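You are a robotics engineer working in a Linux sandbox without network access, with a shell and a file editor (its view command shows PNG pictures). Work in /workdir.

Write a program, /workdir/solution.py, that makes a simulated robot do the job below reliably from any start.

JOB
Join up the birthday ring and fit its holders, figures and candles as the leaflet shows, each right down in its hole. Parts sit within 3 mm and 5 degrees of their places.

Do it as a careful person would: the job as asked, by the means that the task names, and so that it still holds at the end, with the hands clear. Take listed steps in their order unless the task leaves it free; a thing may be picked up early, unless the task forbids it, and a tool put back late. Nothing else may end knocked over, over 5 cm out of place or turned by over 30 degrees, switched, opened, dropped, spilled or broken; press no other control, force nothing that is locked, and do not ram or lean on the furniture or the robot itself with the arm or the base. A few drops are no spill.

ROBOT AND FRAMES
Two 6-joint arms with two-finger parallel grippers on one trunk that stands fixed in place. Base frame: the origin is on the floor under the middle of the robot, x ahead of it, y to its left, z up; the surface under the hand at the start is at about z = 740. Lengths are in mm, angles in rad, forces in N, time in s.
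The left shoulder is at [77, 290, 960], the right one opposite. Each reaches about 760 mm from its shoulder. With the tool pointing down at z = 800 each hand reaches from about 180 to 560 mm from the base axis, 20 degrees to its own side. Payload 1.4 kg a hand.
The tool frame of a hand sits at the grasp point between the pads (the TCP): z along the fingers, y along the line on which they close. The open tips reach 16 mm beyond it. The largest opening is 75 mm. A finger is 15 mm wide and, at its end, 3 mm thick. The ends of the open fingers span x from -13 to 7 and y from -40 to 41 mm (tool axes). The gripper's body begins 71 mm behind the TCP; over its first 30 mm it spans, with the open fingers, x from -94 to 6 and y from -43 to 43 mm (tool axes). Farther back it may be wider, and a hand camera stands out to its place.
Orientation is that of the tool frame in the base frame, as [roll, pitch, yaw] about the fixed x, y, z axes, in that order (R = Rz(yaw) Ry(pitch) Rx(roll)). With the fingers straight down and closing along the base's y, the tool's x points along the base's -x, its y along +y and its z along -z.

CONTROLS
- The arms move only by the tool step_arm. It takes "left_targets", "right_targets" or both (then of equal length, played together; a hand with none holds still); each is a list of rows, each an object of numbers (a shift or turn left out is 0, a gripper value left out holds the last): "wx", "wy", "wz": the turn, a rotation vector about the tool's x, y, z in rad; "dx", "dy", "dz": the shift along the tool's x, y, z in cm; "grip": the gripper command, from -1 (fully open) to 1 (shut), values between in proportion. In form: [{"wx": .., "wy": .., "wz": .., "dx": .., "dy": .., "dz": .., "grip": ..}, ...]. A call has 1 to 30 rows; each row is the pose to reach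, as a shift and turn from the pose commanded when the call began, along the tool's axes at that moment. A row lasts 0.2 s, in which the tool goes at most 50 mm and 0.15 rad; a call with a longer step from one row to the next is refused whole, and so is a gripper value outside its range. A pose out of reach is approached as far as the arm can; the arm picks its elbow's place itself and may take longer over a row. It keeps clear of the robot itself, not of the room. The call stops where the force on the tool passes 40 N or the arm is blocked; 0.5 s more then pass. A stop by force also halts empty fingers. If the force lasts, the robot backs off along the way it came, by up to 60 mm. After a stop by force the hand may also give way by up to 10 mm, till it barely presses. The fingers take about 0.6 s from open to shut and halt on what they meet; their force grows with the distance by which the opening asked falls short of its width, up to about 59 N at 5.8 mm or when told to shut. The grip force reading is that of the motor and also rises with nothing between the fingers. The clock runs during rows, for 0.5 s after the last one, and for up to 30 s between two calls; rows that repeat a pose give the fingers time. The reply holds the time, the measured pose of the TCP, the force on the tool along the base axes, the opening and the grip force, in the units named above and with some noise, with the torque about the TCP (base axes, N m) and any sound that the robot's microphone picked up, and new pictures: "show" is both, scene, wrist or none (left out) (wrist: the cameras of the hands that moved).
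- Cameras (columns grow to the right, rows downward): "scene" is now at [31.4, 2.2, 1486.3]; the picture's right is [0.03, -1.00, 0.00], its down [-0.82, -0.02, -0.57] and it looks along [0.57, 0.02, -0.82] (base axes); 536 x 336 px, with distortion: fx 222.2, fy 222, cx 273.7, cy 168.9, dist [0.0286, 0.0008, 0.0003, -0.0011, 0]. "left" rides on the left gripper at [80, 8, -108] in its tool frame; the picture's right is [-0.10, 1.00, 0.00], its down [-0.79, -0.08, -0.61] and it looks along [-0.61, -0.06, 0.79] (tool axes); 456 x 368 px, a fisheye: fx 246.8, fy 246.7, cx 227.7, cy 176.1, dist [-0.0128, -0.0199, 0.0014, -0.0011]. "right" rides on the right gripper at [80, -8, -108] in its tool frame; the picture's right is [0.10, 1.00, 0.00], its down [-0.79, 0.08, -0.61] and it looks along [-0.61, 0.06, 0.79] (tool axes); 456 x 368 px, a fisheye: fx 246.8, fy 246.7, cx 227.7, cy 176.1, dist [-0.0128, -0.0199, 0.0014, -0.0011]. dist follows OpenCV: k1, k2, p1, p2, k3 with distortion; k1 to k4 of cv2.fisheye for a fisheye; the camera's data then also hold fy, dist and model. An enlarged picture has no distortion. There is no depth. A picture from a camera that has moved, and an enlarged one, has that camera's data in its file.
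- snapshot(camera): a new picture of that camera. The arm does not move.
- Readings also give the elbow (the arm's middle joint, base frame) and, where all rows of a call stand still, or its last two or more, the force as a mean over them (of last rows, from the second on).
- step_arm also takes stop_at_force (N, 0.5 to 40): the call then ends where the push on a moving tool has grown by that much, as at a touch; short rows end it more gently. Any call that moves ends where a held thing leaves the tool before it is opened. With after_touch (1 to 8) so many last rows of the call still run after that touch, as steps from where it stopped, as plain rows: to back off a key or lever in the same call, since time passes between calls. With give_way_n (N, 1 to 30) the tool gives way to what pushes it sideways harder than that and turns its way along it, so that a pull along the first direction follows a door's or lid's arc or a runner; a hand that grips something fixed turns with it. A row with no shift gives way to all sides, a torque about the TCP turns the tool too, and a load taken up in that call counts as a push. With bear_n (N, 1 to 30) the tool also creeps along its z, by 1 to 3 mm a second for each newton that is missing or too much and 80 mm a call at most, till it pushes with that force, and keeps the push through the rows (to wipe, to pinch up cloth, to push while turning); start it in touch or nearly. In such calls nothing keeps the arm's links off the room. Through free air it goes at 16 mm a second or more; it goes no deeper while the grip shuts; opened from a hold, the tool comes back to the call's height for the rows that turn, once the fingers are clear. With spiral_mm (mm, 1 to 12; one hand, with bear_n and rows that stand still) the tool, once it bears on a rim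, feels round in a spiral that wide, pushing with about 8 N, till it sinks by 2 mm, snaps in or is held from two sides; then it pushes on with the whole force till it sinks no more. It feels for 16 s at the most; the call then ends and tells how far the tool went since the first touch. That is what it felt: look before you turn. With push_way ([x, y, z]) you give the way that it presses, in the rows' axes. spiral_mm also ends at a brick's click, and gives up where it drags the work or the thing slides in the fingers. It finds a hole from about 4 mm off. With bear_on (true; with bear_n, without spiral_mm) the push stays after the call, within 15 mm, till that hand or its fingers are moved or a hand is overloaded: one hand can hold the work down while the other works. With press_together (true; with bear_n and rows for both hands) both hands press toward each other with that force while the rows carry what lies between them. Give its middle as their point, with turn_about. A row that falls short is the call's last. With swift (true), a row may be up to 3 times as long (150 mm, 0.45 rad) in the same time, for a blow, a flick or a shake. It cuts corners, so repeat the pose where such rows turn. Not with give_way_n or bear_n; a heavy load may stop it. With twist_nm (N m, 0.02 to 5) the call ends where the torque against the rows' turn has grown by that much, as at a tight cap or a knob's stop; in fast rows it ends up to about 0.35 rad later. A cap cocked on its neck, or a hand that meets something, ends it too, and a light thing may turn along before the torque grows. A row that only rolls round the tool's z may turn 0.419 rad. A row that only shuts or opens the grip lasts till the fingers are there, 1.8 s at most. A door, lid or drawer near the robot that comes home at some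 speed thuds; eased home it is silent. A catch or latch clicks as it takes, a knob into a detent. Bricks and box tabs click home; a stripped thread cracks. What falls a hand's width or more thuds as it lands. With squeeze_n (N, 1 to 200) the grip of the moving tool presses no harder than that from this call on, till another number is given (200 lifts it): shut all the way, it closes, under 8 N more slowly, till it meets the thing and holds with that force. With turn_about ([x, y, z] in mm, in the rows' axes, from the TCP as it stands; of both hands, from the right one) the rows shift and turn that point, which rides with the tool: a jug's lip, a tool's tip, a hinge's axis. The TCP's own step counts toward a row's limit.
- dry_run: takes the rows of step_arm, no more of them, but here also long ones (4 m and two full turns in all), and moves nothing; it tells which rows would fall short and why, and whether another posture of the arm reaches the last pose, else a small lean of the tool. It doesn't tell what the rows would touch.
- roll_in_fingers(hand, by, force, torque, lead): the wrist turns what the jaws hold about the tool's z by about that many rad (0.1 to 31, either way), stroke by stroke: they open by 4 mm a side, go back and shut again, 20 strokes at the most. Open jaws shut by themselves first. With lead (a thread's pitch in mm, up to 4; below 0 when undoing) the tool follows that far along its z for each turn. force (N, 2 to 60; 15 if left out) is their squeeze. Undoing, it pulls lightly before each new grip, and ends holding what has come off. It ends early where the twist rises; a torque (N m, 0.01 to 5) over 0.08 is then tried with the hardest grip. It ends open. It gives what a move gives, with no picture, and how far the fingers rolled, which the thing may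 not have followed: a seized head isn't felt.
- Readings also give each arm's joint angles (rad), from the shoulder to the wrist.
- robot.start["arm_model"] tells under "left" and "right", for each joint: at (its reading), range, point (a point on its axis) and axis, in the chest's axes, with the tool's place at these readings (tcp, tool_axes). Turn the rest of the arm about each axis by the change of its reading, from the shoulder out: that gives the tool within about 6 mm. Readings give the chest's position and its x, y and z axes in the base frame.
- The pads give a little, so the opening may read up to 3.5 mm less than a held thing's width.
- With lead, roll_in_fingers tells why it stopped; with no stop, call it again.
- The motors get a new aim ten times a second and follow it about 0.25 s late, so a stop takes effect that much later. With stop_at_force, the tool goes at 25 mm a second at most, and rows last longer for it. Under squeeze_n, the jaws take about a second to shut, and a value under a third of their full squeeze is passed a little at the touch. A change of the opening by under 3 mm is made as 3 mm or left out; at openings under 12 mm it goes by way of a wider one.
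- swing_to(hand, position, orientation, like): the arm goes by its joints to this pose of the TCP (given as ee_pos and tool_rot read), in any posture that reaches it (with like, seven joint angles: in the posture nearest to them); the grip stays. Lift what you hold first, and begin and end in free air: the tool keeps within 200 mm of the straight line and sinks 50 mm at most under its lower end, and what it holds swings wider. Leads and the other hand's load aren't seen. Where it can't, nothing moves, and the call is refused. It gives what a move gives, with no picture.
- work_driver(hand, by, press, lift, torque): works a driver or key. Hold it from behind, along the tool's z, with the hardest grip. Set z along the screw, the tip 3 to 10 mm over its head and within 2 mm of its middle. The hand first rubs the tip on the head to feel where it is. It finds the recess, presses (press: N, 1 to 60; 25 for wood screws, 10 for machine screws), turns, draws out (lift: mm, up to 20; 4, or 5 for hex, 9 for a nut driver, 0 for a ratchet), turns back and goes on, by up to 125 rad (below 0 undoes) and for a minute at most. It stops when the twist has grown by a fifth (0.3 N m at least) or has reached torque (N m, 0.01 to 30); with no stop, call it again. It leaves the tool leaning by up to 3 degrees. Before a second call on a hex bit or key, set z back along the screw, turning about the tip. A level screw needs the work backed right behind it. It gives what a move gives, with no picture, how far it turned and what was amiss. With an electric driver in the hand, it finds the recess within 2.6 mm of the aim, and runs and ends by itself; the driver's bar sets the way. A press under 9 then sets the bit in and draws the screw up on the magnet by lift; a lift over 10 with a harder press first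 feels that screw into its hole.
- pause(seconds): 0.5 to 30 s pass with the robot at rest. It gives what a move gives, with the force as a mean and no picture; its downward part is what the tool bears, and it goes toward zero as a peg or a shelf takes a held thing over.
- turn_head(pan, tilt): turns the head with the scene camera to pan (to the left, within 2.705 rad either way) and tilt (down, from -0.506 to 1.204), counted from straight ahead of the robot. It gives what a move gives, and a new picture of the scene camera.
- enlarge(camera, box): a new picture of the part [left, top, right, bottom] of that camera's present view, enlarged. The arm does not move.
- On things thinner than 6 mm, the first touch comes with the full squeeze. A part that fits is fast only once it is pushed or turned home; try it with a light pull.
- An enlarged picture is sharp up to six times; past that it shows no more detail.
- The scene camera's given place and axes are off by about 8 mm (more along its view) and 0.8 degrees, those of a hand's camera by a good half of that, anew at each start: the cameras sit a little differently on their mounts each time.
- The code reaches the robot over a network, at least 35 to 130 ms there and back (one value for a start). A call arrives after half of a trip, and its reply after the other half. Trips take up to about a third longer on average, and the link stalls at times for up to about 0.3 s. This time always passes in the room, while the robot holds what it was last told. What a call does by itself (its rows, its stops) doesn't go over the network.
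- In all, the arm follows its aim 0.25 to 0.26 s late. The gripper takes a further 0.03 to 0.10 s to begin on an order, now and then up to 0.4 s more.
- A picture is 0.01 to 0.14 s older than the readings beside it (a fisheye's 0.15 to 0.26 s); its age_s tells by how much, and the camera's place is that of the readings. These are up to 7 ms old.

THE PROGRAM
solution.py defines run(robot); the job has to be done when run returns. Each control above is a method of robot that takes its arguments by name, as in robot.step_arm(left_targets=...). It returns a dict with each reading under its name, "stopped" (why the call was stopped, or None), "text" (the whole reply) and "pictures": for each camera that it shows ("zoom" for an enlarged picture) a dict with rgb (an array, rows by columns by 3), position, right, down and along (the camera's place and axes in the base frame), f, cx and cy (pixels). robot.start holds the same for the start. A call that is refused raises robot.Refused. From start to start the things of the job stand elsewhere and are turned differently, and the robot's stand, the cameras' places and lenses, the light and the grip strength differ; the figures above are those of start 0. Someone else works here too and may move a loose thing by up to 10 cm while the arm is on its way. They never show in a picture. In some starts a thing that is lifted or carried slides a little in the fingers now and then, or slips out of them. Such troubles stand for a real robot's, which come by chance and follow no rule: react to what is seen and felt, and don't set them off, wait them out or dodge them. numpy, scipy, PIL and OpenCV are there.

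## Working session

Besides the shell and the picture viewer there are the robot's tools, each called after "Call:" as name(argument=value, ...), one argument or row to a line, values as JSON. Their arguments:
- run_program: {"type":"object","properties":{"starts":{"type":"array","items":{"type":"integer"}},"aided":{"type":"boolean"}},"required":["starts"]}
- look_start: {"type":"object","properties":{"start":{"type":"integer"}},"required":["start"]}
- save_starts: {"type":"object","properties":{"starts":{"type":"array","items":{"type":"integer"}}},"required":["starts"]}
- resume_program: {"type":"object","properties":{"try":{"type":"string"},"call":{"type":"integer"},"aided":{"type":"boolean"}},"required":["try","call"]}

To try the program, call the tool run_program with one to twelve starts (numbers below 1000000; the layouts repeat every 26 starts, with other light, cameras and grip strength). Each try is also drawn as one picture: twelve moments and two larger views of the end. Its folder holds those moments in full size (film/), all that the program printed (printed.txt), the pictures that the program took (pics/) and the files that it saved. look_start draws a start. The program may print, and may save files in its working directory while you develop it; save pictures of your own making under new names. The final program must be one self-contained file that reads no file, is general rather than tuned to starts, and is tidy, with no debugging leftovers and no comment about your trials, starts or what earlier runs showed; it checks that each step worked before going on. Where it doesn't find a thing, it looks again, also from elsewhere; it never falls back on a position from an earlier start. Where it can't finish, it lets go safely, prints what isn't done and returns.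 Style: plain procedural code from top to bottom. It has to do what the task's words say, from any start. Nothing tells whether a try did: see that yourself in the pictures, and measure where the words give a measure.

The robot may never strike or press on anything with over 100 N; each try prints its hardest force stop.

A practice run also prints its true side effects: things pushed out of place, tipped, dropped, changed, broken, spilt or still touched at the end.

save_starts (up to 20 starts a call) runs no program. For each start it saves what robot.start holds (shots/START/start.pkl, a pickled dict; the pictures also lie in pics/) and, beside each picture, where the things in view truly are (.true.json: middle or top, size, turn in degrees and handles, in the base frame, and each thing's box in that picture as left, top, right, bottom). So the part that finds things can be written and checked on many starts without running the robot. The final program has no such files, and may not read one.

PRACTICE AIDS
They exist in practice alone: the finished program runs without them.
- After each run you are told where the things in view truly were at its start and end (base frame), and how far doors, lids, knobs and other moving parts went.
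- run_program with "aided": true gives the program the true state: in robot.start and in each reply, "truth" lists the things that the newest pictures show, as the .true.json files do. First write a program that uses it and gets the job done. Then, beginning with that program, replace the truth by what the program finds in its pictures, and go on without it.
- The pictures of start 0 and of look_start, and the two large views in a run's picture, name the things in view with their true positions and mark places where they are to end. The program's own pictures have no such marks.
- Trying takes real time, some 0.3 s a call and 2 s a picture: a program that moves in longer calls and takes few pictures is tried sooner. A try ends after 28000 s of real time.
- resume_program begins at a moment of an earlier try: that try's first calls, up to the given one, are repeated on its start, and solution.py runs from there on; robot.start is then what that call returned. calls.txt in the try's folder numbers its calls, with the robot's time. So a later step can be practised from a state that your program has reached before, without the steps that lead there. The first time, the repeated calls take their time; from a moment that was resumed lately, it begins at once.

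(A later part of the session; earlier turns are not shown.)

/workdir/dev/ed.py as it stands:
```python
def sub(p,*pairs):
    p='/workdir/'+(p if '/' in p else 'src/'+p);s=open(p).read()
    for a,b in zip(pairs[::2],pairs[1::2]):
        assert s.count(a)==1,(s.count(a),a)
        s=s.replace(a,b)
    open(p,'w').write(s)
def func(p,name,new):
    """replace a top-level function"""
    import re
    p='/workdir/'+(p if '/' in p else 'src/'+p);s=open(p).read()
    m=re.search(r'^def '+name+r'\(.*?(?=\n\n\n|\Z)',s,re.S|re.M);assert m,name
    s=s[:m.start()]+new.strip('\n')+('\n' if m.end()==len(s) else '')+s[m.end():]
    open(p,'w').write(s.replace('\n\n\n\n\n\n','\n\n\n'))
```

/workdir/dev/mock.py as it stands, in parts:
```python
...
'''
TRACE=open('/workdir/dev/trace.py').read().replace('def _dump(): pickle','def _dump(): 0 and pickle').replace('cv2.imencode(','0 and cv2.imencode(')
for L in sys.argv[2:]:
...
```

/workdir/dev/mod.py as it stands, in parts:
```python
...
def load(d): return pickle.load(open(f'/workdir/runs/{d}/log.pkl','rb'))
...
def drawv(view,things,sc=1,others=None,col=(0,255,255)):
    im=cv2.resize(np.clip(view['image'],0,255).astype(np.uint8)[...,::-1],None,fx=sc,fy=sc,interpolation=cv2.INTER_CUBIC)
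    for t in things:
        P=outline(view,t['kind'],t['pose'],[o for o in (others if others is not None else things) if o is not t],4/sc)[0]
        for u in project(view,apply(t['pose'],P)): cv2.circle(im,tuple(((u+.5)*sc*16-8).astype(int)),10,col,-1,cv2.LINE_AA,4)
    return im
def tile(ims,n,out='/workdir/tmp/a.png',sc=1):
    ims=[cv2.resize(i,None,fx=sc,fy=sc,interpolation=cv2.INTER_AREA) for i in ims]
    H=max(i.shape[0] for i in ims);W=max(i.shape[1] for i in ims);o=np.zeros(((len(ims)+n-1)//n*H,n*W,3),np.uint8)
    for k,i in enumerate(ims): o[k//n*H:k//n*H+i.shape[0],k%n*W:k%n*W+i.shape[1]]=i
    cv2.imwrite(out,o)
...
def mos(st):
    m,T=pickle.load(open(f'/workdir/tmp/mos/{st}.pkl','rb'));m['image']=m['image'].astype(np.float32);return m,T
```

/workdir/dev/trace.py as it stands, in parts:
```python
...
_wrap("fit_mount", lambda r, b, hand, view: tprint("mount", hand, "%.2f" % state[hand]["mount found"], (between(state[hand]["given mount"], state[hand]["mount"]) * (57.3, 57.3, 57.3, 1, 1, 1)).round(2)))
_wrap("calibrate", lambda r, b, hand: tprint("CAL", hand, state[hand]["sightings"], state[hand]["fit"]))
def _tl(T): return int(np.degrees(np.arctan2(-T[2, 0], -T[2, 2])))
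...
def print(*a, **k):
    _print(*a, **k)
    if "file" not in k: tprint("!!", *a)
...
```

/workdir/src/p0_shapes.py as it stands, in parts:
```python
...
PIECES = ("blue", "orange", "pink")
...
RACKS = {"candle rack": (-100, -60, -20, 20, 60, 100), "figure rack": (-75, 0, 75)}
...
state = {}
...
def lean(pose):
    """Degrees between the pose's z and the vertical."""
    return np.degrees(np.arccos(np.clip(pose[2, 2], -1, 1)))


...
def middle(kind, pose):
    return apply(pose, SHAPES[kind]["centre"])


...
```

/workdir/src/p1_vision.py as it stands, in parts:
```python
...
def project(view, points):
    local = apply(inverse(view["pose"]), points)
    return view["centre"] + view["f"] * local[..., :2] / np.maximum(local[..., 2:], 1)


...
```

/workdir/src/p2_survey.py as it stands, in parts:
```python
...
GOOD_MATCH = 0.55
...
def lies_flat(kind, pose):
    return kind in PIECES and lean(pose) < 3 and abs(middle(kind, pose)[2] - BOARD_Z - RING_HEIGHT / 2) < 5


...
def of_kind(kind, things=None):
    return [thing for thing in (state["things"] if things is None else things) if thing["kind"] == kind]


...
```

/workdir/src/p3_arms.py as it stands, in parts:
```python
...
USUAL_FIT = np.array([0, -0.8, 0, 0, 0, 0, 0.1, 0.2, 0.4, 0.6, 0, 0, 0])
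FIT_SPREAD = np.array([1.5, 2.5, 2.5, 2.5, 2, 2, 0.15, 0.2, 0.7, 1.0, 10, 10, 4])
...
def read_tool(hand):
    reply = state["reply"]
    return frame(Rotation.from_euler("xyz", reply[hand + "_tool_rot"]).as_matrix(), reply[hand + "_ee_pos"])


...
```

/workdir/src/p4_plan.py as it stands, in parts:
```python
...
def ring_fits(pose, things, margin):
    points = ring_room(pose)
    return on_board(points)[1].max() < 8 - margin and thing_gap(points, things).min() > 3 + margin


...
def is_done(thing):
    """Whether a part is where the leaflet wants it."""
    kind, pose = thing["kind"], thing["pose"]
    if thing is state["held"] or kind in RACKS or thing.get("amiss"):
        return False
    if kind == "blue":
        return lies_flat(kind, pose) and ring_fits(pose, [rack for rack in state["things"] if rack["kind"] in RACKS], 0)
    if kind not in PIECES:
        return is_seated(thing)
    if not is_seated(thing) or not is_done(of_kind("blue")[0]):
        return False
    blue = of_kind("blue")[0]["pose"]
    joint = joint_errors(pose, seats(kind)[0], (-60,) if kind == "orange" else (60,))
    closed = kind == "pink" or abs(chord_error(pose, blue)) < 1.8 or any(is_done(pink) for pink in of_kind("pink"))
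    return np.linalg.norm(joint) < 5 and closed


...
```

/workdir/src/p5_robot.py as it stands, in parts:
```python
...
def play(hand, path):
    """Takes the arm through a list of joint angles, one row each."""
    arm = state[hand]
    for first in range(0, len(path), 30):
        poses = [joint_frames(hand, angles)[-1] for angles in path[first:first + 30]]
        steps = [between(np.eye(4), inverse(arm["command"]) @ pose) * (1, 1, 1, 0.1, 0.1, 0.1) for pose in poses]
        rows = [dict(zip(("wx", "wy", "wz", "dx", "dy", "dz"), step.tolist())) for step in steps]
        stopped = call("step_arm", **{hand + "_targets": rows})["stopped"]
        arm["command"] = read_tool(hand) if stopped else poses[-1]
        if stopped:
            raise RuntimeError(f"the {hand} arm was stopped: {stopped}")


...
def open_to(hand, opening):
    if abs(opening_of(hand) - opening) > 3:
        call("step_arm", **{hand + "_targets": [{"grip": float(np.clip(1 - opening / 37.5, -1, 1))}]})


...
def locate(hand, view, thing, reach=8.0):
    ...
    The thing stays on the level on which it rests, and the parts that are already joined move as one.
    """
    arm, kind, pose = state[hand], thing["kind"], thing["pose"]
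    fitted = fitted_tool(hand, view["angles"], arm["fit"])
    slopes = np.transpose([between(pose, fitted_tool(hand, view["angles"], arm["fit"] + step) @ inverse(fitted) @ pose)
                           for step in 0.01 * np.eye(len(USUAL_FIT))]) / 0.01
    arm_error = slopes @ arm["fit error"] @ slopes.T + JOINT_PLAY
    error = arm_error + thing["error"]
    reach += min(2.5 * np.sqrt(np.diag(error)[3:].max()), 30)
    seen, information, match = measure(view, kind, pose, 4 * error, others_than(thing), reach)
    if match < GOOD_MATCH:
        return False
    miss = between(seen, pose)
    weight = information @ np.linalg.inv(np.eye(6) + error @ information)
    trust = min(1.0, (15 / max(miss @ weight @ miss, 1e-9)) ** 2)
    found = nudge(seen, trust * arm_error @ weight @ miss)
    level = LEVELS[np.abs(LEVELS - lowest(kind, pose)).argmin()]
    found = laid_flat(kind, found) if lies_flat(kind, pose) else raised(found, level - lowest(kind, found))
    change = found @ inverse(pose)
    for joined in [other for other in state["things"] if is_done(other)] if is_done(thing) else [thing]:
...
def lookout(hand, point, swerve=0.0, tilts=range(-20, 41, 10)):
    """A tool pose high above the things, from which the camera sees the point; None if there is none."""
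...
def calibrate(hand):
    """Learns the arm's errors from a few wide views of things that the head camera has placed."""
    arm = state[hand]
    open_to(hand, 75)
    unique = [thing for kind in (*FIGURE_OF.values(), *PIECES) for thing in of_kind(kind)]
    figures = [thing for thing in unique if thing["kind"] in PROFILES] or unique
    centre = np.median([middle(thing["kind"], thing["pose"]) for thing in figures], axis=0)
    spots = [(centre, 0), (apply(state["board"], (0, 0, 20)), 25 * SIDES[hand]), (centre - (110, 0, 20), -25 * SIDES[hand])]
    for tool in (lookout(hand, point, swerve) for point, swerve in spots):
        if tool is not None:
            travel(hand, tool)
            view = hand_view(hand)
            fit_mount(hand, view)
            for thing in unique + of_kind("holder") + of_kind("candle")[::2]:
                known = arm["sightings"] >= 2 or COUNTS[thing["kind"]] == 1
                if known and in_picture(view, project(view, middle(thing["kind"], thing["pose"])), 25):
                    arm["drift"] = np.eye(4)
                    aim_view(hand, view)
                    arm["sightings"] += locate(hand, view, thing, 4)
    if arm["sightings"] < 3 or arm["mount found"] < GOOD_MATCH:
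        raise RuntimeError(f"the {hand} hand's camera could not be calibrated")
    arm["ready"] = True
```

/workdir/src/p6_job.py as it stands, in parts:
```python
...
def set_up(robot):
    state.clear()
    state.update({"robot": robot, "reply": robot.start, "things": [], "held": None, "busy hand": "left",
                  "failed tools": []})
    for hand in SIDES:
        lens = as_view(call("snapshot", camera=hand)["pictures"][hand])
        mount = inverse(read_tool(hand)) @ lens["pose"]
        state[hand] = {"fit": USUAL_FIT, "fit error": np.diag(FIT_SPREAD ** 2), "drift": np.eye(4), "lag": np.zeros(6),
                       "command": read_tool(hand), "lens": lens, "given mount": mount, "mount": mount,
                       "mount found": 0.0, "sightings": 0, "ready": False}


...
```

```bash
cd /workdir && head -12 tmp/mock/14/trace.txt | cut -c1-170; grep -B8 "no way" tmp/mock/5/trace.txt | cut -c1-150; cat > tmp/t.py <<'E'
exec(open('/workdir/dev/mod.py').read())
ims=[]
for st in (13,22,4,15):
    v,TH=mos(st);W=pickle.load(open(f'/workdir/tmp/mos/{st}.world','rb'));state.update(W);v['pose']=W['cam']
    p=project(v,middle('candle rack',of_kind('candle rack')[0]['pose'])).astype(int)
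    w=dict(v,image=v['image'][p[1]-100:p[1]+130,p[0]-170:p[0]+170],centre=v['centre']-(p-(170,100)))
    ims.append(drawv(w,W['things'],2))
    print(st,[(t['kind'][:3],*t['pose'][:3,3].round().astype(int).tolist(),round(lean(t['pose']))) for t in W['things'] if t['kind'] not in PIECES+('holder',)])
tile(ims,2)
E
python3 tmp/t.py
```

```text
   7.4 SURVEY 20 missing ['orange', 'pink', 'holder', 'toadstool', 'fir', 'pear', 'candle'] ora(588,508,748/0) pin(275,466,748/0) toa(486,-111,748/0) fir(485,-228,760/96)
  19.6   travel to [395. -26. 900.] err [-0.1  1.1 -3.1]
  19.6 mount left 0.90 [-0.06  0.95  0.04  3.81 -1.38 -5.53]
  19.6    #9 see toadstool f=328 found 0.30 d [0. 0. 0. 0. 0. 0.] sd [ 7.8  8.  16.8 53.5 53.  72.6]
  19.6    #9 see fir f=328 found 0.30 d [0. 0. 0. 0. 0. 0.] sd [17.6 17.6 16.8 56.7 51.9 85.1]
  19.6    #9 see pear f=328 found 0.30 d [0. 0. 0. 0. 0. 0.] sd [ 7.8  8.  16.8 50.9 52.2 57.2]
  25.4   travel to [318. 181. 900.] err [-1.3  0.1 -1.2]
  25.4 mount left 0.90 [-0.04  0.79  0.13  3.46 -0.89 -5.73]
  25.4    #12 see pear f=328 found 0.30 d [0. 0. 0. 0. 0. 0.] sd [ 6.   9.  16.8 62.7 43.6 62.1]
  25.4    #12 see blue f=328 found 0.30 d [0. 0. 0. 0. 0. 0.] sd [ 5.2  8.5  5.1 59.3 41.8 43.7]
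  32.6   travel to [350.  -6. 900.] err [-0.6 -0.7 -0.5]
  32.6 mount left 0.90 [ 0.01  0.93  0.06  3.25 -1.1  -5.29]
 875.0    #527 see holder f=553 found 0.90 d [-0.4 -0.1 -0.   0.  -0.8 -0.3] sd [0.2 0.2 1.  0.2 0.2 0.2]
 875.0    #527 see candle f=553 found 0.90 d [ 0.1  0.3 -0.   0.1  0.   0.2] sd [0.2 0.2 3.4 0.2 0.2 0.2]
 875.0   offset beside 0.46 above 0.06 [-0.4  0.2  0.1] tilt 0.2 
 881.6   ease [-0.4 -0.2 49.1] err [ 0.3 -1.7 -3.2] F 0
 881.6    #531 see pink f=641 found 0.90 d [-0.2  0.1 -0.1  0.1 -0.3 -0.1] sd [0.2 0.2 0.2 0.2 0.2 0.2]
 881.6    #531 see holder f=641 found 0.90 d [ 0.1 -0.   0.  -0.5  0.2  0.3] sd [0.2 0.2 1.  0.2 0.2 0.2]
 881.6    #531 see candle f=641 found 0.90 d [ 0.2  0.8 -0.  -1.   0.1  0.3] sd [0.2 0.2 2.7 0.2 0.2 0.2]
 881.6   placed; done: True off [0.91 0.08] lean 0.8
 881.6 !! Taking stock again: there is no way to move the blue
13 [('toa', 410, 44, 748, 1), ('fir', 379, -93, 741, 1), ('pea', 409, 120, 748, 0), ('can', 487, -14, 748, 0), ('can', 488, -54, 748, 0), ('can', 485, 66, 748, 0), ('can', 483, 146, 748, 0), ('can', 486, 26, 748, 0), ('can', 484, 106, 748, 0), ('can', 485, 46, 748, 0), ('fig', 410, 44, 748, 0)]
22 [('toa', 404, -2, 748, 0), ('fir', 428, -119, 749, 1), ('pea', 404, 73, 748, 0), ('can', 480, -102, 748, 0), ('can', 480, -62, 748, 0), ('can', 478, 99, 748, 0), ('can', 480, 18, 748, 1), ('can', 481, 58, 757, 6), ('can', 479, -22, 748, 0), ('can', 479, -1, 748, 0), ('fig', 403, -2, 748, 0)]
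4 [('toa', 457, -107, 748, 1), ('fir', 427, -232, 748, 1), ('pea', 457, -32, 748, 0), ('can', 532, -86, 748, 0), ('can', 533, -167, 748, 0), ('can', 531, -46, 748, 0), ('can', 534, -207, 748, 0), ('can', 531, -6, 748, 1), ('can', 532, -126, 748, 0), ('can', 532, -106, 748, 0), ('fig', 457, -107, 748, 0)]
15 [('toa', 499, -63, 749, 0), ('fir', 433, -226, 762, 97), ('pea', 468, -2, 748, 0), ('can', 541, -139, 748, 0), ('can', 540, -179, 748, 0), ('can', 541, -98, 748, 0), ('can', 544, -59, 748, 2), ('can', 542, 22, 748, 1), ('can', 543, -19, 748, 1), ('can', 541, -78, 748, 0), ('fig', 465, -77, 748, 0)]
```

View /workdir/tmp/a.png

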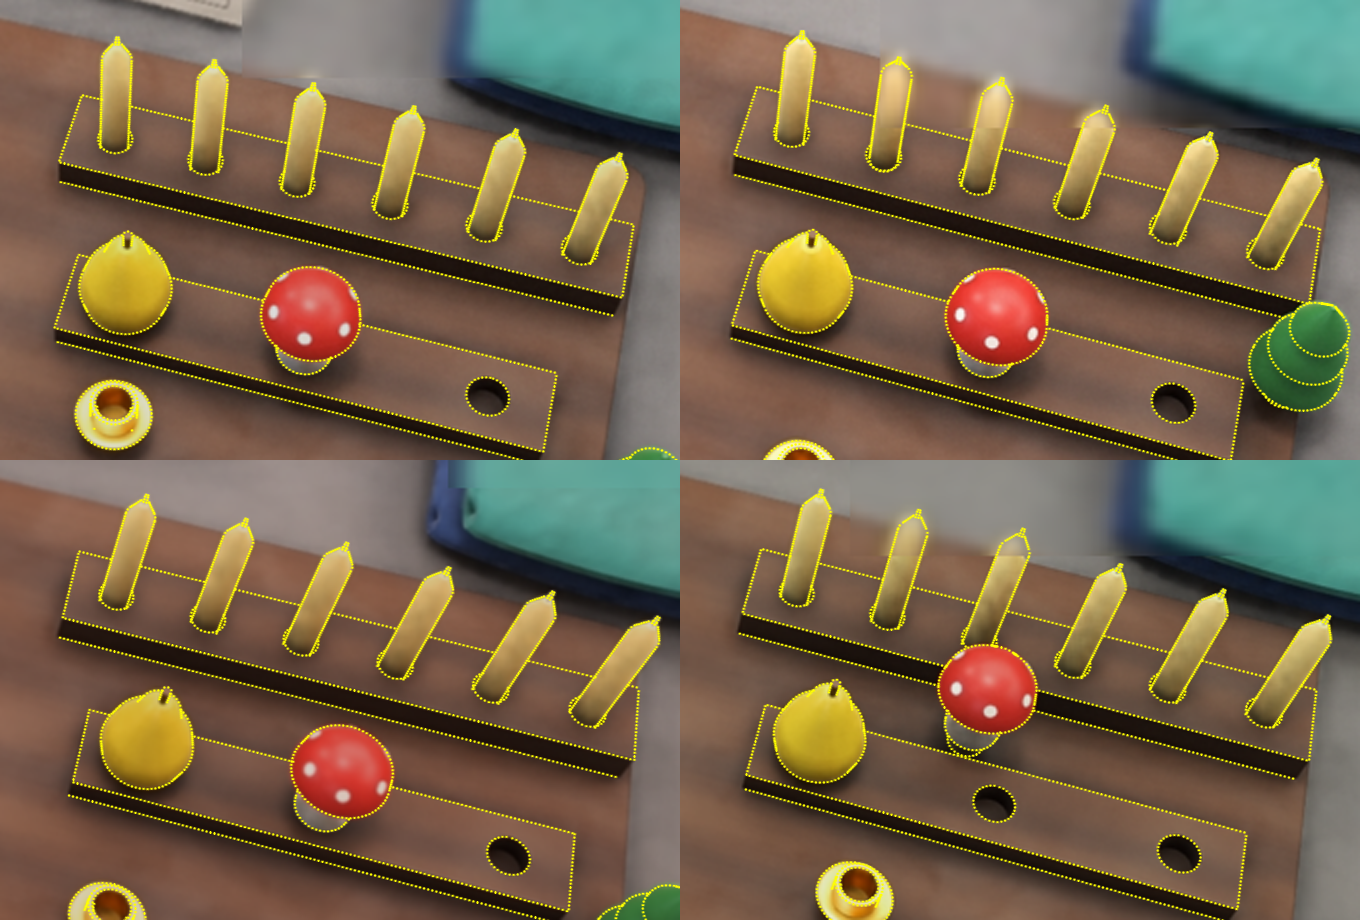

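```bash
cd /workdir && cat > tmp/e.py <<'E'
exec(open('/workdir/dev/ed.py').read())
sub('p4_plan.py','''        return lies_flat(kind, pose) and ring_fits(pose, [rack for rack in state["things"] if rack["kind"] in RACKS], 0)
''','''        racks = [rack for rack in state["things"] if rack["kind"] in RACKS]
        return lies_flat(kind, pose) and (any(map(is_seated, of_kind("orange"))) or ring_fits(pose, racks, 0))
''')
sub('p5_robot.py','''np.diag(error)[3:].max()), 30)''','''np.diag(error)[3:].max()), 65)''',
'''    if match < GOOD_MATCH:
''','''    if match < GOOD_MATCH + 0.15 * (reach > 30):
''',
'''    arm = state[hand]
    open_to(hand, 75)
    unique''','''    arm = state[hand]
    arm.update({"fit": USUAL_FIT, "fit error": np.diag(FIT_SPREAD ** 2)})
    open_to(hand, 75)
    sightings = 0
    unique''',
'''                known = arm["sightings"] >= 2 or''','''                known = sightings >= 2 or''',
'''arm["sightings"] += locate''','''sightings += locate''',
'''    if arm["sightings"] < 3 or''','''    if sightings < 5 or''',
'''    for tool in (lookout(hand, point, swerve) for point, swerve in spots):''','''    for tool in (lookout(hand, point, swerve) for point, swerve in spots[::(-1) ** len(state["failed tools"])]):''')
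sub('p6_job.py','''{"fit": USUAL_FIT, "fit error": np.diag(FIT_SPREAD ** 2), "drift": np.eye(4), "lag": np.zeros(6),
                       "command": read_tool(hand), "lens": lens, "given mount": mount, "mount": mount,
                       "mount found": 0.0, "sightings": 0, "ready": False}''','''{"fit": USUAL_FIT, "drift": np.eye(4), "lag": np.zeros(6), "command": read_tool(hand),
                       "lens": lens, "given mount": mount, "mount": mount, "mount found": 0.0, "ready": False}''')
sub('dev/trace.py','state[hand]["sightings"], ','')
E
python3 tmp/e.py; cat > tmp/mk2.sh <<'E'
#!/bin/bash
# mk2.sh TROUBLE seeds... : two processes
export OMP_NUM_THREADS=1 OPENBLAS_NUM_THREADS=1; cd /workdir; T=$1; shift
echo "$@" | tr ' ' '\n' | xargs -P2 -n1 timeout 300 python3 dev/mock.py $T 2>&1 | cut -c1-${W:-520}
E
chmod +x tmp/mk2.sh; tmp/mk2.sh 0 $(seq 0 25)
```

```text
0 OK 32s | the blue did not stay where it was put / the orange is not where it was / The ring is complete. / t 1623.4000000001586 calls 939 | {}
1 OK 32s | the blue did not stay where it was put / The ring is complete. / t 1494.0000000001403 calls 858 | {}
3 OK 14s | The ring is complete. / t 878.6000000000512 calls 498 | {}
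4 OK 24s | The ring is complete. / t 1401.4000000001292 calls 824 | {'HIT gripper': 2, 'HIT held': 2}
5 OK 18s | The ring is complete. / t 844.2000000000456 calls 481 | {}
2 OK 66s | the fingers did not close well on the holder / the fingers did not close well on the holder / the fingers did not close well on the holder / the fingers did not close well on the holder / the fingers did not close well on the holder / the fingers did not close well on the holder / the fingers did not close well on the holder / a candle can't be found / a candle can't be found / a candle can't be found / a candle can't be found / a candle can't be found / a candle can't be found / a candle can't be found 
6 FAIL 8 18s | a holder can't be found / a holder can't be found / a holder can't be found / a holder can't be found / a holder can't be found / a holder can't be found / a holder can't be found / a holder can't be found / a holder can't be found / a holder can't be found / a holder can't be found / Not done: holder, toadstool, fir, pear, candle / t 1222.0000000001037 calls 692 | {}
8 OK 20s | The ring is complete. / t 866.40000000005 calls 495 | {}
7 OK 36s | The ring is complete. / t 1150.6000000000945 calls 643 | {}
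10 OK 24s | The ring is complete. / t 873.8000000000507 calls 493 | {}
9 OK 33s | the orange did not go into its place / The ring is complete. / t 1454.4000000001345 calls 842 | {}
11 OK 23s | The ring is complete. / t 928.20000000006 calls 525 | {}
12 OK 21s | The ring is complete. / t 890.4000000000539 calls 499 | {}
14 FAIL 1 7s | the left hand's camera could not be calibrated / the left hand's camera could not be calibrated / the left hand's camera could not be calibrated / the left hand's camera could not be calibrated / the left hand's camera could not be calibrated / the left hand's camera could not be calibrated / the left hand's camera could not be calibrated / the left hand's camera could not be calibrated / the left hand's camera could not be calibrated / the left hand's camera could not be calibrated / the left hand's
13 OK 20s | The ring is complete. / t 836.2000000000445 calls 473 | {}
15 OK 23s | The ring is complete. / t 971.000000000068 calls 557 | {}
16 OK 24s | The ring is complete. / t 900.8000000000557 calls 510 | {}
17 OK 20s | The ring is complete. / t 906.2000000000565 calls 518 | {}
19 OK 37s | the blue did not stay where it was put / the orange did not go into its place / The ring is complete. / t 1586.6000000001532 calls 927 | {'HIT gripper': 1}
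18 OK 80s | the fingers did not close well on the holder / the fingers did not close well on the holder / the fingers did not close well on the holder / the fingers did not close well on the holder / the fingers did not close well on the holder / the fingers did not close well on the holder / the fingers did not close well on the holder / the fingers did not close well on the holder / a candle can't be found / a candle can't be found / a candle can't be found / a candle can't be found / a candle can't be found / a 
21 OK 22s | the orange did not go into its place / The ring is complete. / t 955.8000000000646 calls 551 | {}
20 OK 73s | the fingers did not close well on the holder / the fingers did not close well on the holder / the fingers did not close well on the holder / the fingers did not close well on the holder / the fingers did not close well on the holder / the candle is not where it was / the candle is not where it was / the candle is not where it was / the candle is not where it was / the candle is not where it was / the candle is not where it was / the candle is not where it was / the candle is not where it was / the candl
22 OK 18s | The ring is complete. / t 795.2000000000369 calls 439 | {}
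23 OK 20s | The ring is complete. / t 947.6000000000643 calls 555 | {}
24 OK 19s | The ring is complete. / t 831.2000000000434 calls 484 | {'HIT gripper': 1}
25 OK 48s | the fingers did not close well on the holder / the fingers did not close well on the orange / the fingers did not close well on the holder / the fingers did not close well on the holder / the fingers did not close well on the holder / the fingers did not close well on the holder / the fingers did not close well on the holder / The ring is complete. / t 2749.9999999997185 calls 1492 | {'HIT gripper': 1, 'HIT held': 4}
```

```bash
cd /workdir; ls; wc -l src/*.py
```

```text
dev
mk.sh
pics
runs
shots
solution.py
src
start0
tmp
  267 src/p0_shapes.py
  255 src/p1_vision.py
  295 src/p2_survey.py
   98 src/p3_arms.py
  276 src/p4_plan.py
  305 src/p5_robot.py
  332 src/p6_job.py
 1828 total
```

```bash
cd /workdir; cat src/p0*.py src/p3*.py
```

```text
"""Joins the birthday ring and fits its holders, figures and candles.

The head camera maps the table. Each part is then measured with the hand's camera, picked up,
measured again in the fingers, steered over its hole, lowered, and checked.
Poses are 4 x 4 matrices in the base frame; lengths are in mm.
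"""
import cv2
import numpy as np
from scipy.optimize import least_squares
from scipy.spatial import ConvexHull
from scipy.spatial.transform import Rotation

# ---------------------------------------------------------------- the kit

TABLE_Z = 740.0
BOARD_Z = 748.0
PIECES = ("blue", "orange", "pink")
FIGURE_OF = {"blue": "toadstool", "orange": "fir", "pink": "pear"}
COUNTS = {"blue": 1, "orange": 1, "pink": 1, "toadstool": 1, "fir": 1, "pear": 1, "candle": 6, "holder": 6}
RACKS = {"candle rack": (-100, -60, -20, 20, 60, 100), "figure rack": (-75, 0, 75)}
RING_RADIUS = 90.0
RING_HEIGHT = 20.0
PEG_LENGTH = {"holder": 12.0, "toadstool": 11.0, "fir": 11.0, "pear": 11.0, "candle": 12.0}

# Turned parts: (radius, height) from the foot upwards.
PROFILES = {
    "holder": [(0, 0), (6.45, 0), (7.6, 1.2), (7.6, 12), (13.5, 12), (15, 15), (9.2, 13), (9.2, 25),
               (7.55, 25), (6.7, 22), (6.7, 13), (0, 13)],
    "toadstool": [(0, 0), (7.6, 0), (7.6, 11), (11, 11), (11.5, 14.6), (8.5, 34), (17.9, 36.7), (19.5, 38.8),
                  (18.3, 46.3), (13, 53.8), (5.6, 57.1), (0, 58)],
    "fir": [(0, 0), (7.5, 0), (7.5, 11), (9.85, 11), (9.85, 17.5), (17.6, 18.3), (17.6, 21.1), (10.8, 35),
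            (14.7, 35), (14.7, 37.8), (7.1, 50.5), (10.7, 50.7), (10.7, 53.5), (0.9, 69.5), (0, 69.5)],
    "pear": [(0, 0), (7.6, 0), (7.6, 11), (11.6, 11), (16.7, 15.8), (18.7, 24.7), (16.3, 34.8), (10.1, 45.1),
             (8.1, 53.1), (4.2, 58.1), (1.6, 58.1), (1.8, 66.3), (0, 66.3)],
    "candle": [(0, 0), (5.7, 0), (6, 0.6), (6, 73.3), (2, 82.3), (0.6, 82.3), (0.6, 87.5), (0, 87.5)],
}
CREASES = {"holder": (4, 5, 7, 8)}

# All that is known in a run: the robot, its last reply, the arms, the board and the things.
state = {}


# ---------------------------------------------------------------- poses

def frame(rotation, position):
    pose = np.eye(4)
    pose[:3, :3], pose[:3, 3] = rotation, position
    return pose


def shift(x, y, z):
    return frame(np.eye(3), (x, y, z))


def turn(axis, degrees):
    c, s = np.cos(np.radians(degrees)), np.sin(np.radians(degrees))
    i, j = {"x": (1, 2), "y": (2, 0), "z": (0, 1)}[axis]
    pose = np.eye(4)
    pose[i, i], pose[i, j], pose[j, i], pose[j, j] = c, -s, s, c
    return pose


def inverse(pose):
    return np.linalg.inv(pose)


def apply(pose, points):
    return np.asarray(points, float) @ pose[:3, :3].T + pose[:3, 3]


def nudge(pose, step):
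    """The pose turned about its own origin by step[:3] and shifted by step[3:]."""
    return frame(Rotation.from_rotvec(step[:3]).as_matrix() @ pose[:3, :3], pose[:3, 3] + step[3:])


def between(a, b):
    """The step that nudges a into b."""
    return np.r_[Rotation.from_matrix(b[:3, :3] @ a[:3, :3].T).as_rotvec(), b[:3, 3] - a[:3, 3]]


def unit(vectors):
    return vectors / (np.linalg.norm(vectors, axis=-1, keepdims=True) + 1e-12)


def bearing(vector):
    return np.degrees(np.arctan2(vector[1], vector[0]))


def lean(pose):
    """Degrees between the pose's z and the vertical."""
    return np.degrees(np.arccos(np.clip(pose[2, 2], -1, 1)))


def spread(tilt, yaw, flat, height):
    """Covariance of a pose from its errors in degrees and mm."""
    return np.diag(np.r_[np.radians([tilt, tilt, yaw]), flat, flat, height] ** 2)


# ---------------------------------------------------------------- shapes

def arc(centre, radius, start, end, count=40):
    angles = np.radians(np.linspace(start, end, count))
    return np.add(centre, radius * np.c_[np.cos(angles), np.sin(angles)])


def piece_loops():
    """A ring piece about the ring's centre: its socket lies at -60 degrees, its knob at +60."""
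    knob = np.vstack([[(113.37, -0.22), (95.26, -0.22)], arc((90, 10.48), 8.0, -48.9, 228.9),
                      [(84.74, -0.22), (66.33, -0.22)]]) @ turn("z", 60)[:2, :2].T
    socket = np.vstack([[(66.33, 0.22), (84.02, 0.22)], arc((90, 10.43), 8.79, 227.1, -47.1),
                        [(95.98, 0.22), (113.37, 0.22)]]) @ turn("z", -60)[:2, :2].T
    rim = np.vstack([arc((0, 0), 113.37, -59, 59, 90), knob, arc((0, 0), 66.33, 59, -59, 60), socket])
    return [rim] + [arc(RING_RADIUS * turn("z", angle)[:2, 0], 8.62, 360, 0) for angle in (-40, 0, 40)]


def plank_loops(depth, length, holes=(), radius=0.0):
    rim = np.array([(1, -1), (1, 1), (-1, 1), (-1, -1)]) * (depth / 2, length / 2)
    return [rim] + [arc((0, y), radius, 360, 0) for y in holes]


def distance_field(loops, cell):
    """Signed distance to a figure given by its rim and its holes, on a grid."""
    corner = loops[0].min(0) - 30
    solid = np.zeros(((loops[0].max(0) + 30 - corner) / cell).astype(int)[::-1], np.uint8)
    cv2.fillPoly(solid, [np.round((loop - corner) / cell * 16).astype(np.int32) for loop in loops], 1, shift=4)
    field = cv2.distanceTransform(1 - solid, cv2.DIST_L2, 5) - cv2.distanceTransform(solid, cv2.DIST_L2, 5) + solid
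    return {"field": field * cell, "corner": corner, "cell": cell}


def along_loop(loop, step):
    """Evenly spaced points on a closed line, with its direction at each."""
    sides = np.roll(loop, -1, 0) - loop
    lengths = np.linalg.norm(sides, axis=1)
    ends = np.cumsum(lengths)
    at = np.arange(step / 2, ends[-1], step)
    index = np.searchsorted(ends, at)
    return loop[index] + unit(sides[index]) * (at - ends[index] + lengths[index])[:, None], unit(sides[index])


def flat_shape(loops, height, cell=0.5):
    low, high = loops[0].min(0), loops[0].max(0)
    rim = along_loop(loops[0], 8)[0]
    return {"loops": loops, "height": height, "centre": np.r_[(low + high) / 2, height / 2],
            "reach": np.linalg.norm(np.r_[high - low, height]) / 2,
            "skin": np.vstack([np.c_[rim, np.full(len(rim), z)] for z in (0, height)]),
            **distance_field(loops, cell)}


def turned_shape(profile):
    profile = np.array(profile, float)
    height = profile[:, 1].max()
    section = np.vstack([profile, profile[::-1] * (-1, 1)])
    line = np.vstack([profile, along_loop(profile, 8)[0]])
    return {"profile": profile, "section": section, "height": height, "centre": np.array([0, 0, height / 2]),
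            "reach": np.hypot(profile[:, 0], profile[:, 1] - height / 2).max(),
            "skin": np.vstack([np.c_[arc((0, 0), r, 0, 330, 12), np.full(12, z)] for r, z in line if r > 1]),
            **distance_field([section], 0.2)}


SHAPES = {kind: turned_shape(profile) for kind, profile in PROFILES.items()}
SHAPES.update(dict.fromkeys(PIECES, flat_shape(piece_loops(), RING_HEIGHT, 0.25)))
SHAPES["candle rack"] = flat_shape(plank_loops(36.2, 240, RACKS["candle rack"], 7.35), 15.6)
SHAPES["figure rack"] = flat_shape(plank_loops(35.8, 200, RACKS["figure rack"], 8.5), 11.7)


def distance(kind, pose, points):
    """Signed distance of points from a thing's surface."""
    shape = SHAPES[kind]
    local = apply(inverse(pose), points)
    if "profile" in shape:
        plane = np.stack([np.hypot(local[..., 0], local[..., 1]), local[..., 2]], -1)
    else:
        plane = local[..., :2]
    cells = (plane - shape["corner"]) / shape["cell"]
    inside = np.clip(cells, 0, np.array(shape["field"].shape[::-1]) - 1)
    index = np.rint(inside).astype(int)
    gap = shape["field"][index[..., 1], index[..., 0]] + np.abs(cells - inside).max(-1) * shape["cell"]
    if "profile" in shape:
        return gap
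    rise = np.abs(local[..., 2] - shape["height"] / 2) - shape["height"] / 2
    return np.hypot(np.maximum(gap, 0), np.maximum(rise, 0)) + np.minimum(np.maximum(gap, rise), 0)


def middle(kind, pose):
    return apply(pose, SHAPES[kind]["centre"])


def lowest(kind, pose):
    return apply(pose, SHAPES[kind]["skin"])[:, 2].min()


def resting_tilts(kind):
    """The tilts at which a turned part lies still on level ground."""
    shape = SHAPES[kind]
    heights = np.arange(0.25, shape["height"], 0.5)
    radii = np.arange(0.25, 20, 0.5)
    grid = np.stack(np.meshgrid(radii, [0], heights, indexing="ij"), -1).reshape(-1, 3)
    weight = (distance(kind, np.eye(4), grid) < 0) * grid[:, 0]
    balance = np.array([0, weight @ grid[:, 2] / weight.sum()])
    hull = shape["section"][ConvexHull(shape["section"]).vertices]
    tilts = []
    for a, b in zip(hull, np.roll(hull, -1, 0)):
        side = b - a
        if a[0] + b[0] > -1e-6 and 1 < (balance - a) @ unit(side) < np.linalg.norm(side) - 1:
            tilts.append(abs(bearing(side)))
    return sorted(tilts)


RESTING_TILTS = {kind: resting_tilts(kind) for kind in PROFILES}


def resting_pose(kind, place, tilt, yaw):
    """A thing with its middle over place[:2] and its lowest point at the height place[2]."""
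    pose = turn("z", yaw) @ turn("y", tilt)
    centre = middle(kind, pose)
    return shift(place[0] - centre[0], place[1] - centre[1], place[2] - lowest(kind, pose)) @ pose


# The gripper in the tool frame, as convex blocks. A finger's y counts from its pad outwards.
FINGER_BLOCKS = [
    [(6.5, 0, 15.7), (6.5, 3, 15.7), (-6, 0, 15.7), (-6, 3, 15.7),
     (6.5, 1, -11), (6.5, 7.6, -11), (-30, 1, -11), (-30, 7, -11)],
    [(6.5, 1, -11), (6.5, 7.6, -11), (-30, 1, -11), (-30, 7, -11),
     (6.5, 3, -55), (6.5, 25, -55), (-70, 3, -55), (-70, 25, -55)],
    [(x, y, z) for x, z in ((6.5, -55), (-70, -50), (-94, -58), (-94, -71), (6.5, -71)) for y in (3, 25)],
]
BODY_BLOCKS = [
    [(x, y, z) for x in (-94, 6.5) for y in (-43, 43) for z in (-71, -101)],
    [(x, y, z) for x in (-76, -12) for y in (-32, 32) for z in (-101, -200)],
    [(x, y, z) for x in (-12, 80) for y in (-12, 12) for z in (-117, -127)],
    [(x, y, z) for x, z in ((89, -101), (71, -115), (85, -133), (103, -119)) for y in (-19, 19)],
]


def convex_block(corners, step):
    """The bounding planes of a convex block, and points on its faces."""
    corners = np.array(corners, float)
    hull = ConvexHull(corners)
    points = []
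    for a, b, c in corners[hull.simplices]:
        count = int(max(np.linalg.norm(a - b), np.linalg.norm(b - c), np.linalg.norm(a - c)) / step) + 1
        points += [a + (b - a) * i / count + (c - a) * j / count
                   for i in range(count + 1) for j in range(count + 1 - i)]
    points = np.vstack([corners, points])
    kept = np.unique(np.floor(points / step), axis=0, return_index=True)[1]
    return hull.equations, np.vstack([corners, points[kept]])


FINGER = [convex_block(block, step) for block, step in zip(FINGER_BLOCKS, (5, 9, 14))]
BODY = [convex_block(block, step) for block, step in zip(BODY_BLOCKS, (16, 30, 12, 12))]
FINGER_SKIN = np.vstack([points for _, points in FINGER])
BODY_SKIN = np.vstack([points for _, points in BODY])


def finger_skin(opening):
    finger = FINGER_SKIN + (0, opening / 2, 0)
    return np.vstack([finger, finger * (1, -1, 1)])


def gripper_distance(tool, opening, points):
    """Signed distance of points from the fingers and the body behind them."""
    local = apply(inverse(tool), points)
    gap = (local @ BODY[0][0][:, :3].T + BODY[0][0][:, 3]).max(-1)
    local[..., 1] = np.abs(local[..., 1]) - opening / 2
    for planes, _ in FINGER:
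        gap = np.minimum(gap, (local @ planes[:, :3].T + planes[:, 3]).max(-1))
    return gap


# ---------------------------------------------------------------- the arms
# Joint angles are in degrees. An arm's "fit" holds what its readings leave out: six joint offsets,
# the sag of four joints for each N m, and the shift of the shoulder. Its "drift" is the rest of the
# error near the place where its camera last looked.

SIDES = {"left": 1, "right": -1}
JOINT_AXES = "zyyyxz"
LINKS = np.array([(20, 0, 0), (0, 0, 264), (-60, 0, 245), (0, 0, 74), (0, 0, 0), (44, 0, 166.25)])
JOINT_LIMITS = np.array([(-140, -88, 22, -87.5, -87.5, -117.5), (140, 118, 174.5, 87.5, 87.5, 117.5)])
USUAL_FIT = np.array([0, -0.8, 0, 0, 0, 0, 0.1, 0.2, 0.4, 0.6, 0, 0, 0])
FIT_SPREAD = np.array([1.5, 2.5, 2.5, 2.5, 2, 2, 0.15, 0.2, 0.7, 1.0, 10, 10, 4])
JOINT_PLAY = spread(0.3, 0.3, 1.5, 1.0)


def shoulder(hand):
    return np.array([60.0, 300.0 * SIDES[hand], 960.0])


def joint_frames(hand, angles):
    """A frame at each joint, and last the tool's."""
    poses = [shift(*shoulder(hand))]
    for axis, angle, link in zip(JOINT_AXES, angles, LINKS):
        poses.append(poses[-1] @ turn(axis, angle) @ shift(*link))
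    return poses


def joint_angles(hand, tools):
    """The angles that reach one or many tool poses; out of reach, the elbow is straight."""
    rotation = tools[..., :3, :3]
    wrist = tools[..., :3, 3] - rotation @ LINKS[5] - shoulder(hand)
    swing = np.arctan2(wrist[..., 1], wrist[..., 0])
    c, s = np.cos(swing)[..., None], np.sin(swing)[..., None]
    ahead, aside = c * rotation[..., 0, :] + s * rotation[..., 1, :], c * rotation[..., 1, :] - s * rotation[..., 0, :]
    pitch = np.arctan2(ahead[..., 2], rotation[..., 2, 2]) % (2 * np.pi)
    out = np.hypot(wrist[..., 0], wrist[..., 1]) - LINKS[0, 0] - LINKS[3, 2] * np.sin(pitch)
    up = wrist[..., 2] - LINKS[3, 2] * np.cos(pitch)
    upper, lower = LINKS[1, 2], np.linalg.norm(LINKS[2])
    cosine = np.clip((out ** 2 + up ** 2 - upper ** 2 - lower ** 2) / (2 * upper * lower), -1, 1)
    lift = np.arctan2(out, up) - np.arctan2(lower * np.sqrt(1 - cosine ** 2), upper + lower * cosine)
    elbow = np.arccos(cosine) - np.arctan2(LINKS[2, 0], LINKS[2, 2])
    return np.degrees(np.stack([swing, lift, elbow, pitch - lift - elbow, -np.arcsin(np.clip(aside[..., 2], -1, 1)),
                                np.arctan2(aside[..., 0], aside[..., 1])], -1))


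def bending(hand, angles, fit):
    """How far the joints truly stand from their readings."""
    poses = joint_frames(hand, angles)
    at = [pose[:3, 3] for pose in poses]
    masses = np.array([1.3, 1.0, 0.45, 1.0])
    centres = np.array([(at[1] + at[2]) / 2, (at[2] + at[3]) / 2, at[4], apply(poses[6], (-44, 0, -100))])
    torques = []
    for joint in range(1, 5):
        lever = masses[joint - 1:] @ (centres[joint - 1:] - at[joint]) * 9.81e-3
        axis = poses[joint][:3, "xyz".index(JOINT_AXES[joint])]
        torques.append(lever[0] * axis[1] - lever[1] * axis[0])
    return fit[:6] + np.r_[0, fit[6:10] * torques, 0]


def fitted_tool(hand, angles, fit):
    return shift(*fit[10:]) @ joint_frames(hand, angles + bending(hand, angles, fit))[-1]


def tool_at(hand, angles):
    """Where the tool truly is at these readings."""
    return state[hand]["drift"] @ fitted_tool(hand, angles, state[hand]["fit"])


def angles_for(hand, tool):
    """The readings at which the tool truly is at that pose, or as near as the joints allow."""
    fit = state[hand]["fit"]
    angles = true = joint_angles(hand, shift(*-fit[10:]) @ inverse(state[hand]["drift"]) @ tool)
    for _ in range(3):
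        angles = true - bending(hand, angles, fit)
    return np.clip(angles, *JOINT_LIMITS)


def read_tool(hand):
    reply = state["reply"]
    return frame(Rotation.from_euler("xyz", reply[hand + "_tool_rot"]).as_matrix(), reply[hand + "_ee_pos"])


def true_tool(hand):
    return tool_at(hand, joint_angles(hand, read_tool(hand)))


def opening_of(hand):
    return state["reply"][hand + "_width"]


def pointing(heading, tilt):
    """The tool pointing down, tipped by tilt towards heading, its camera behind."""
    return turn("z", heading) @ turn("y", 180 - tilt)


def raised(pose, height):
    return shift(0, 0, height) @ pose
```

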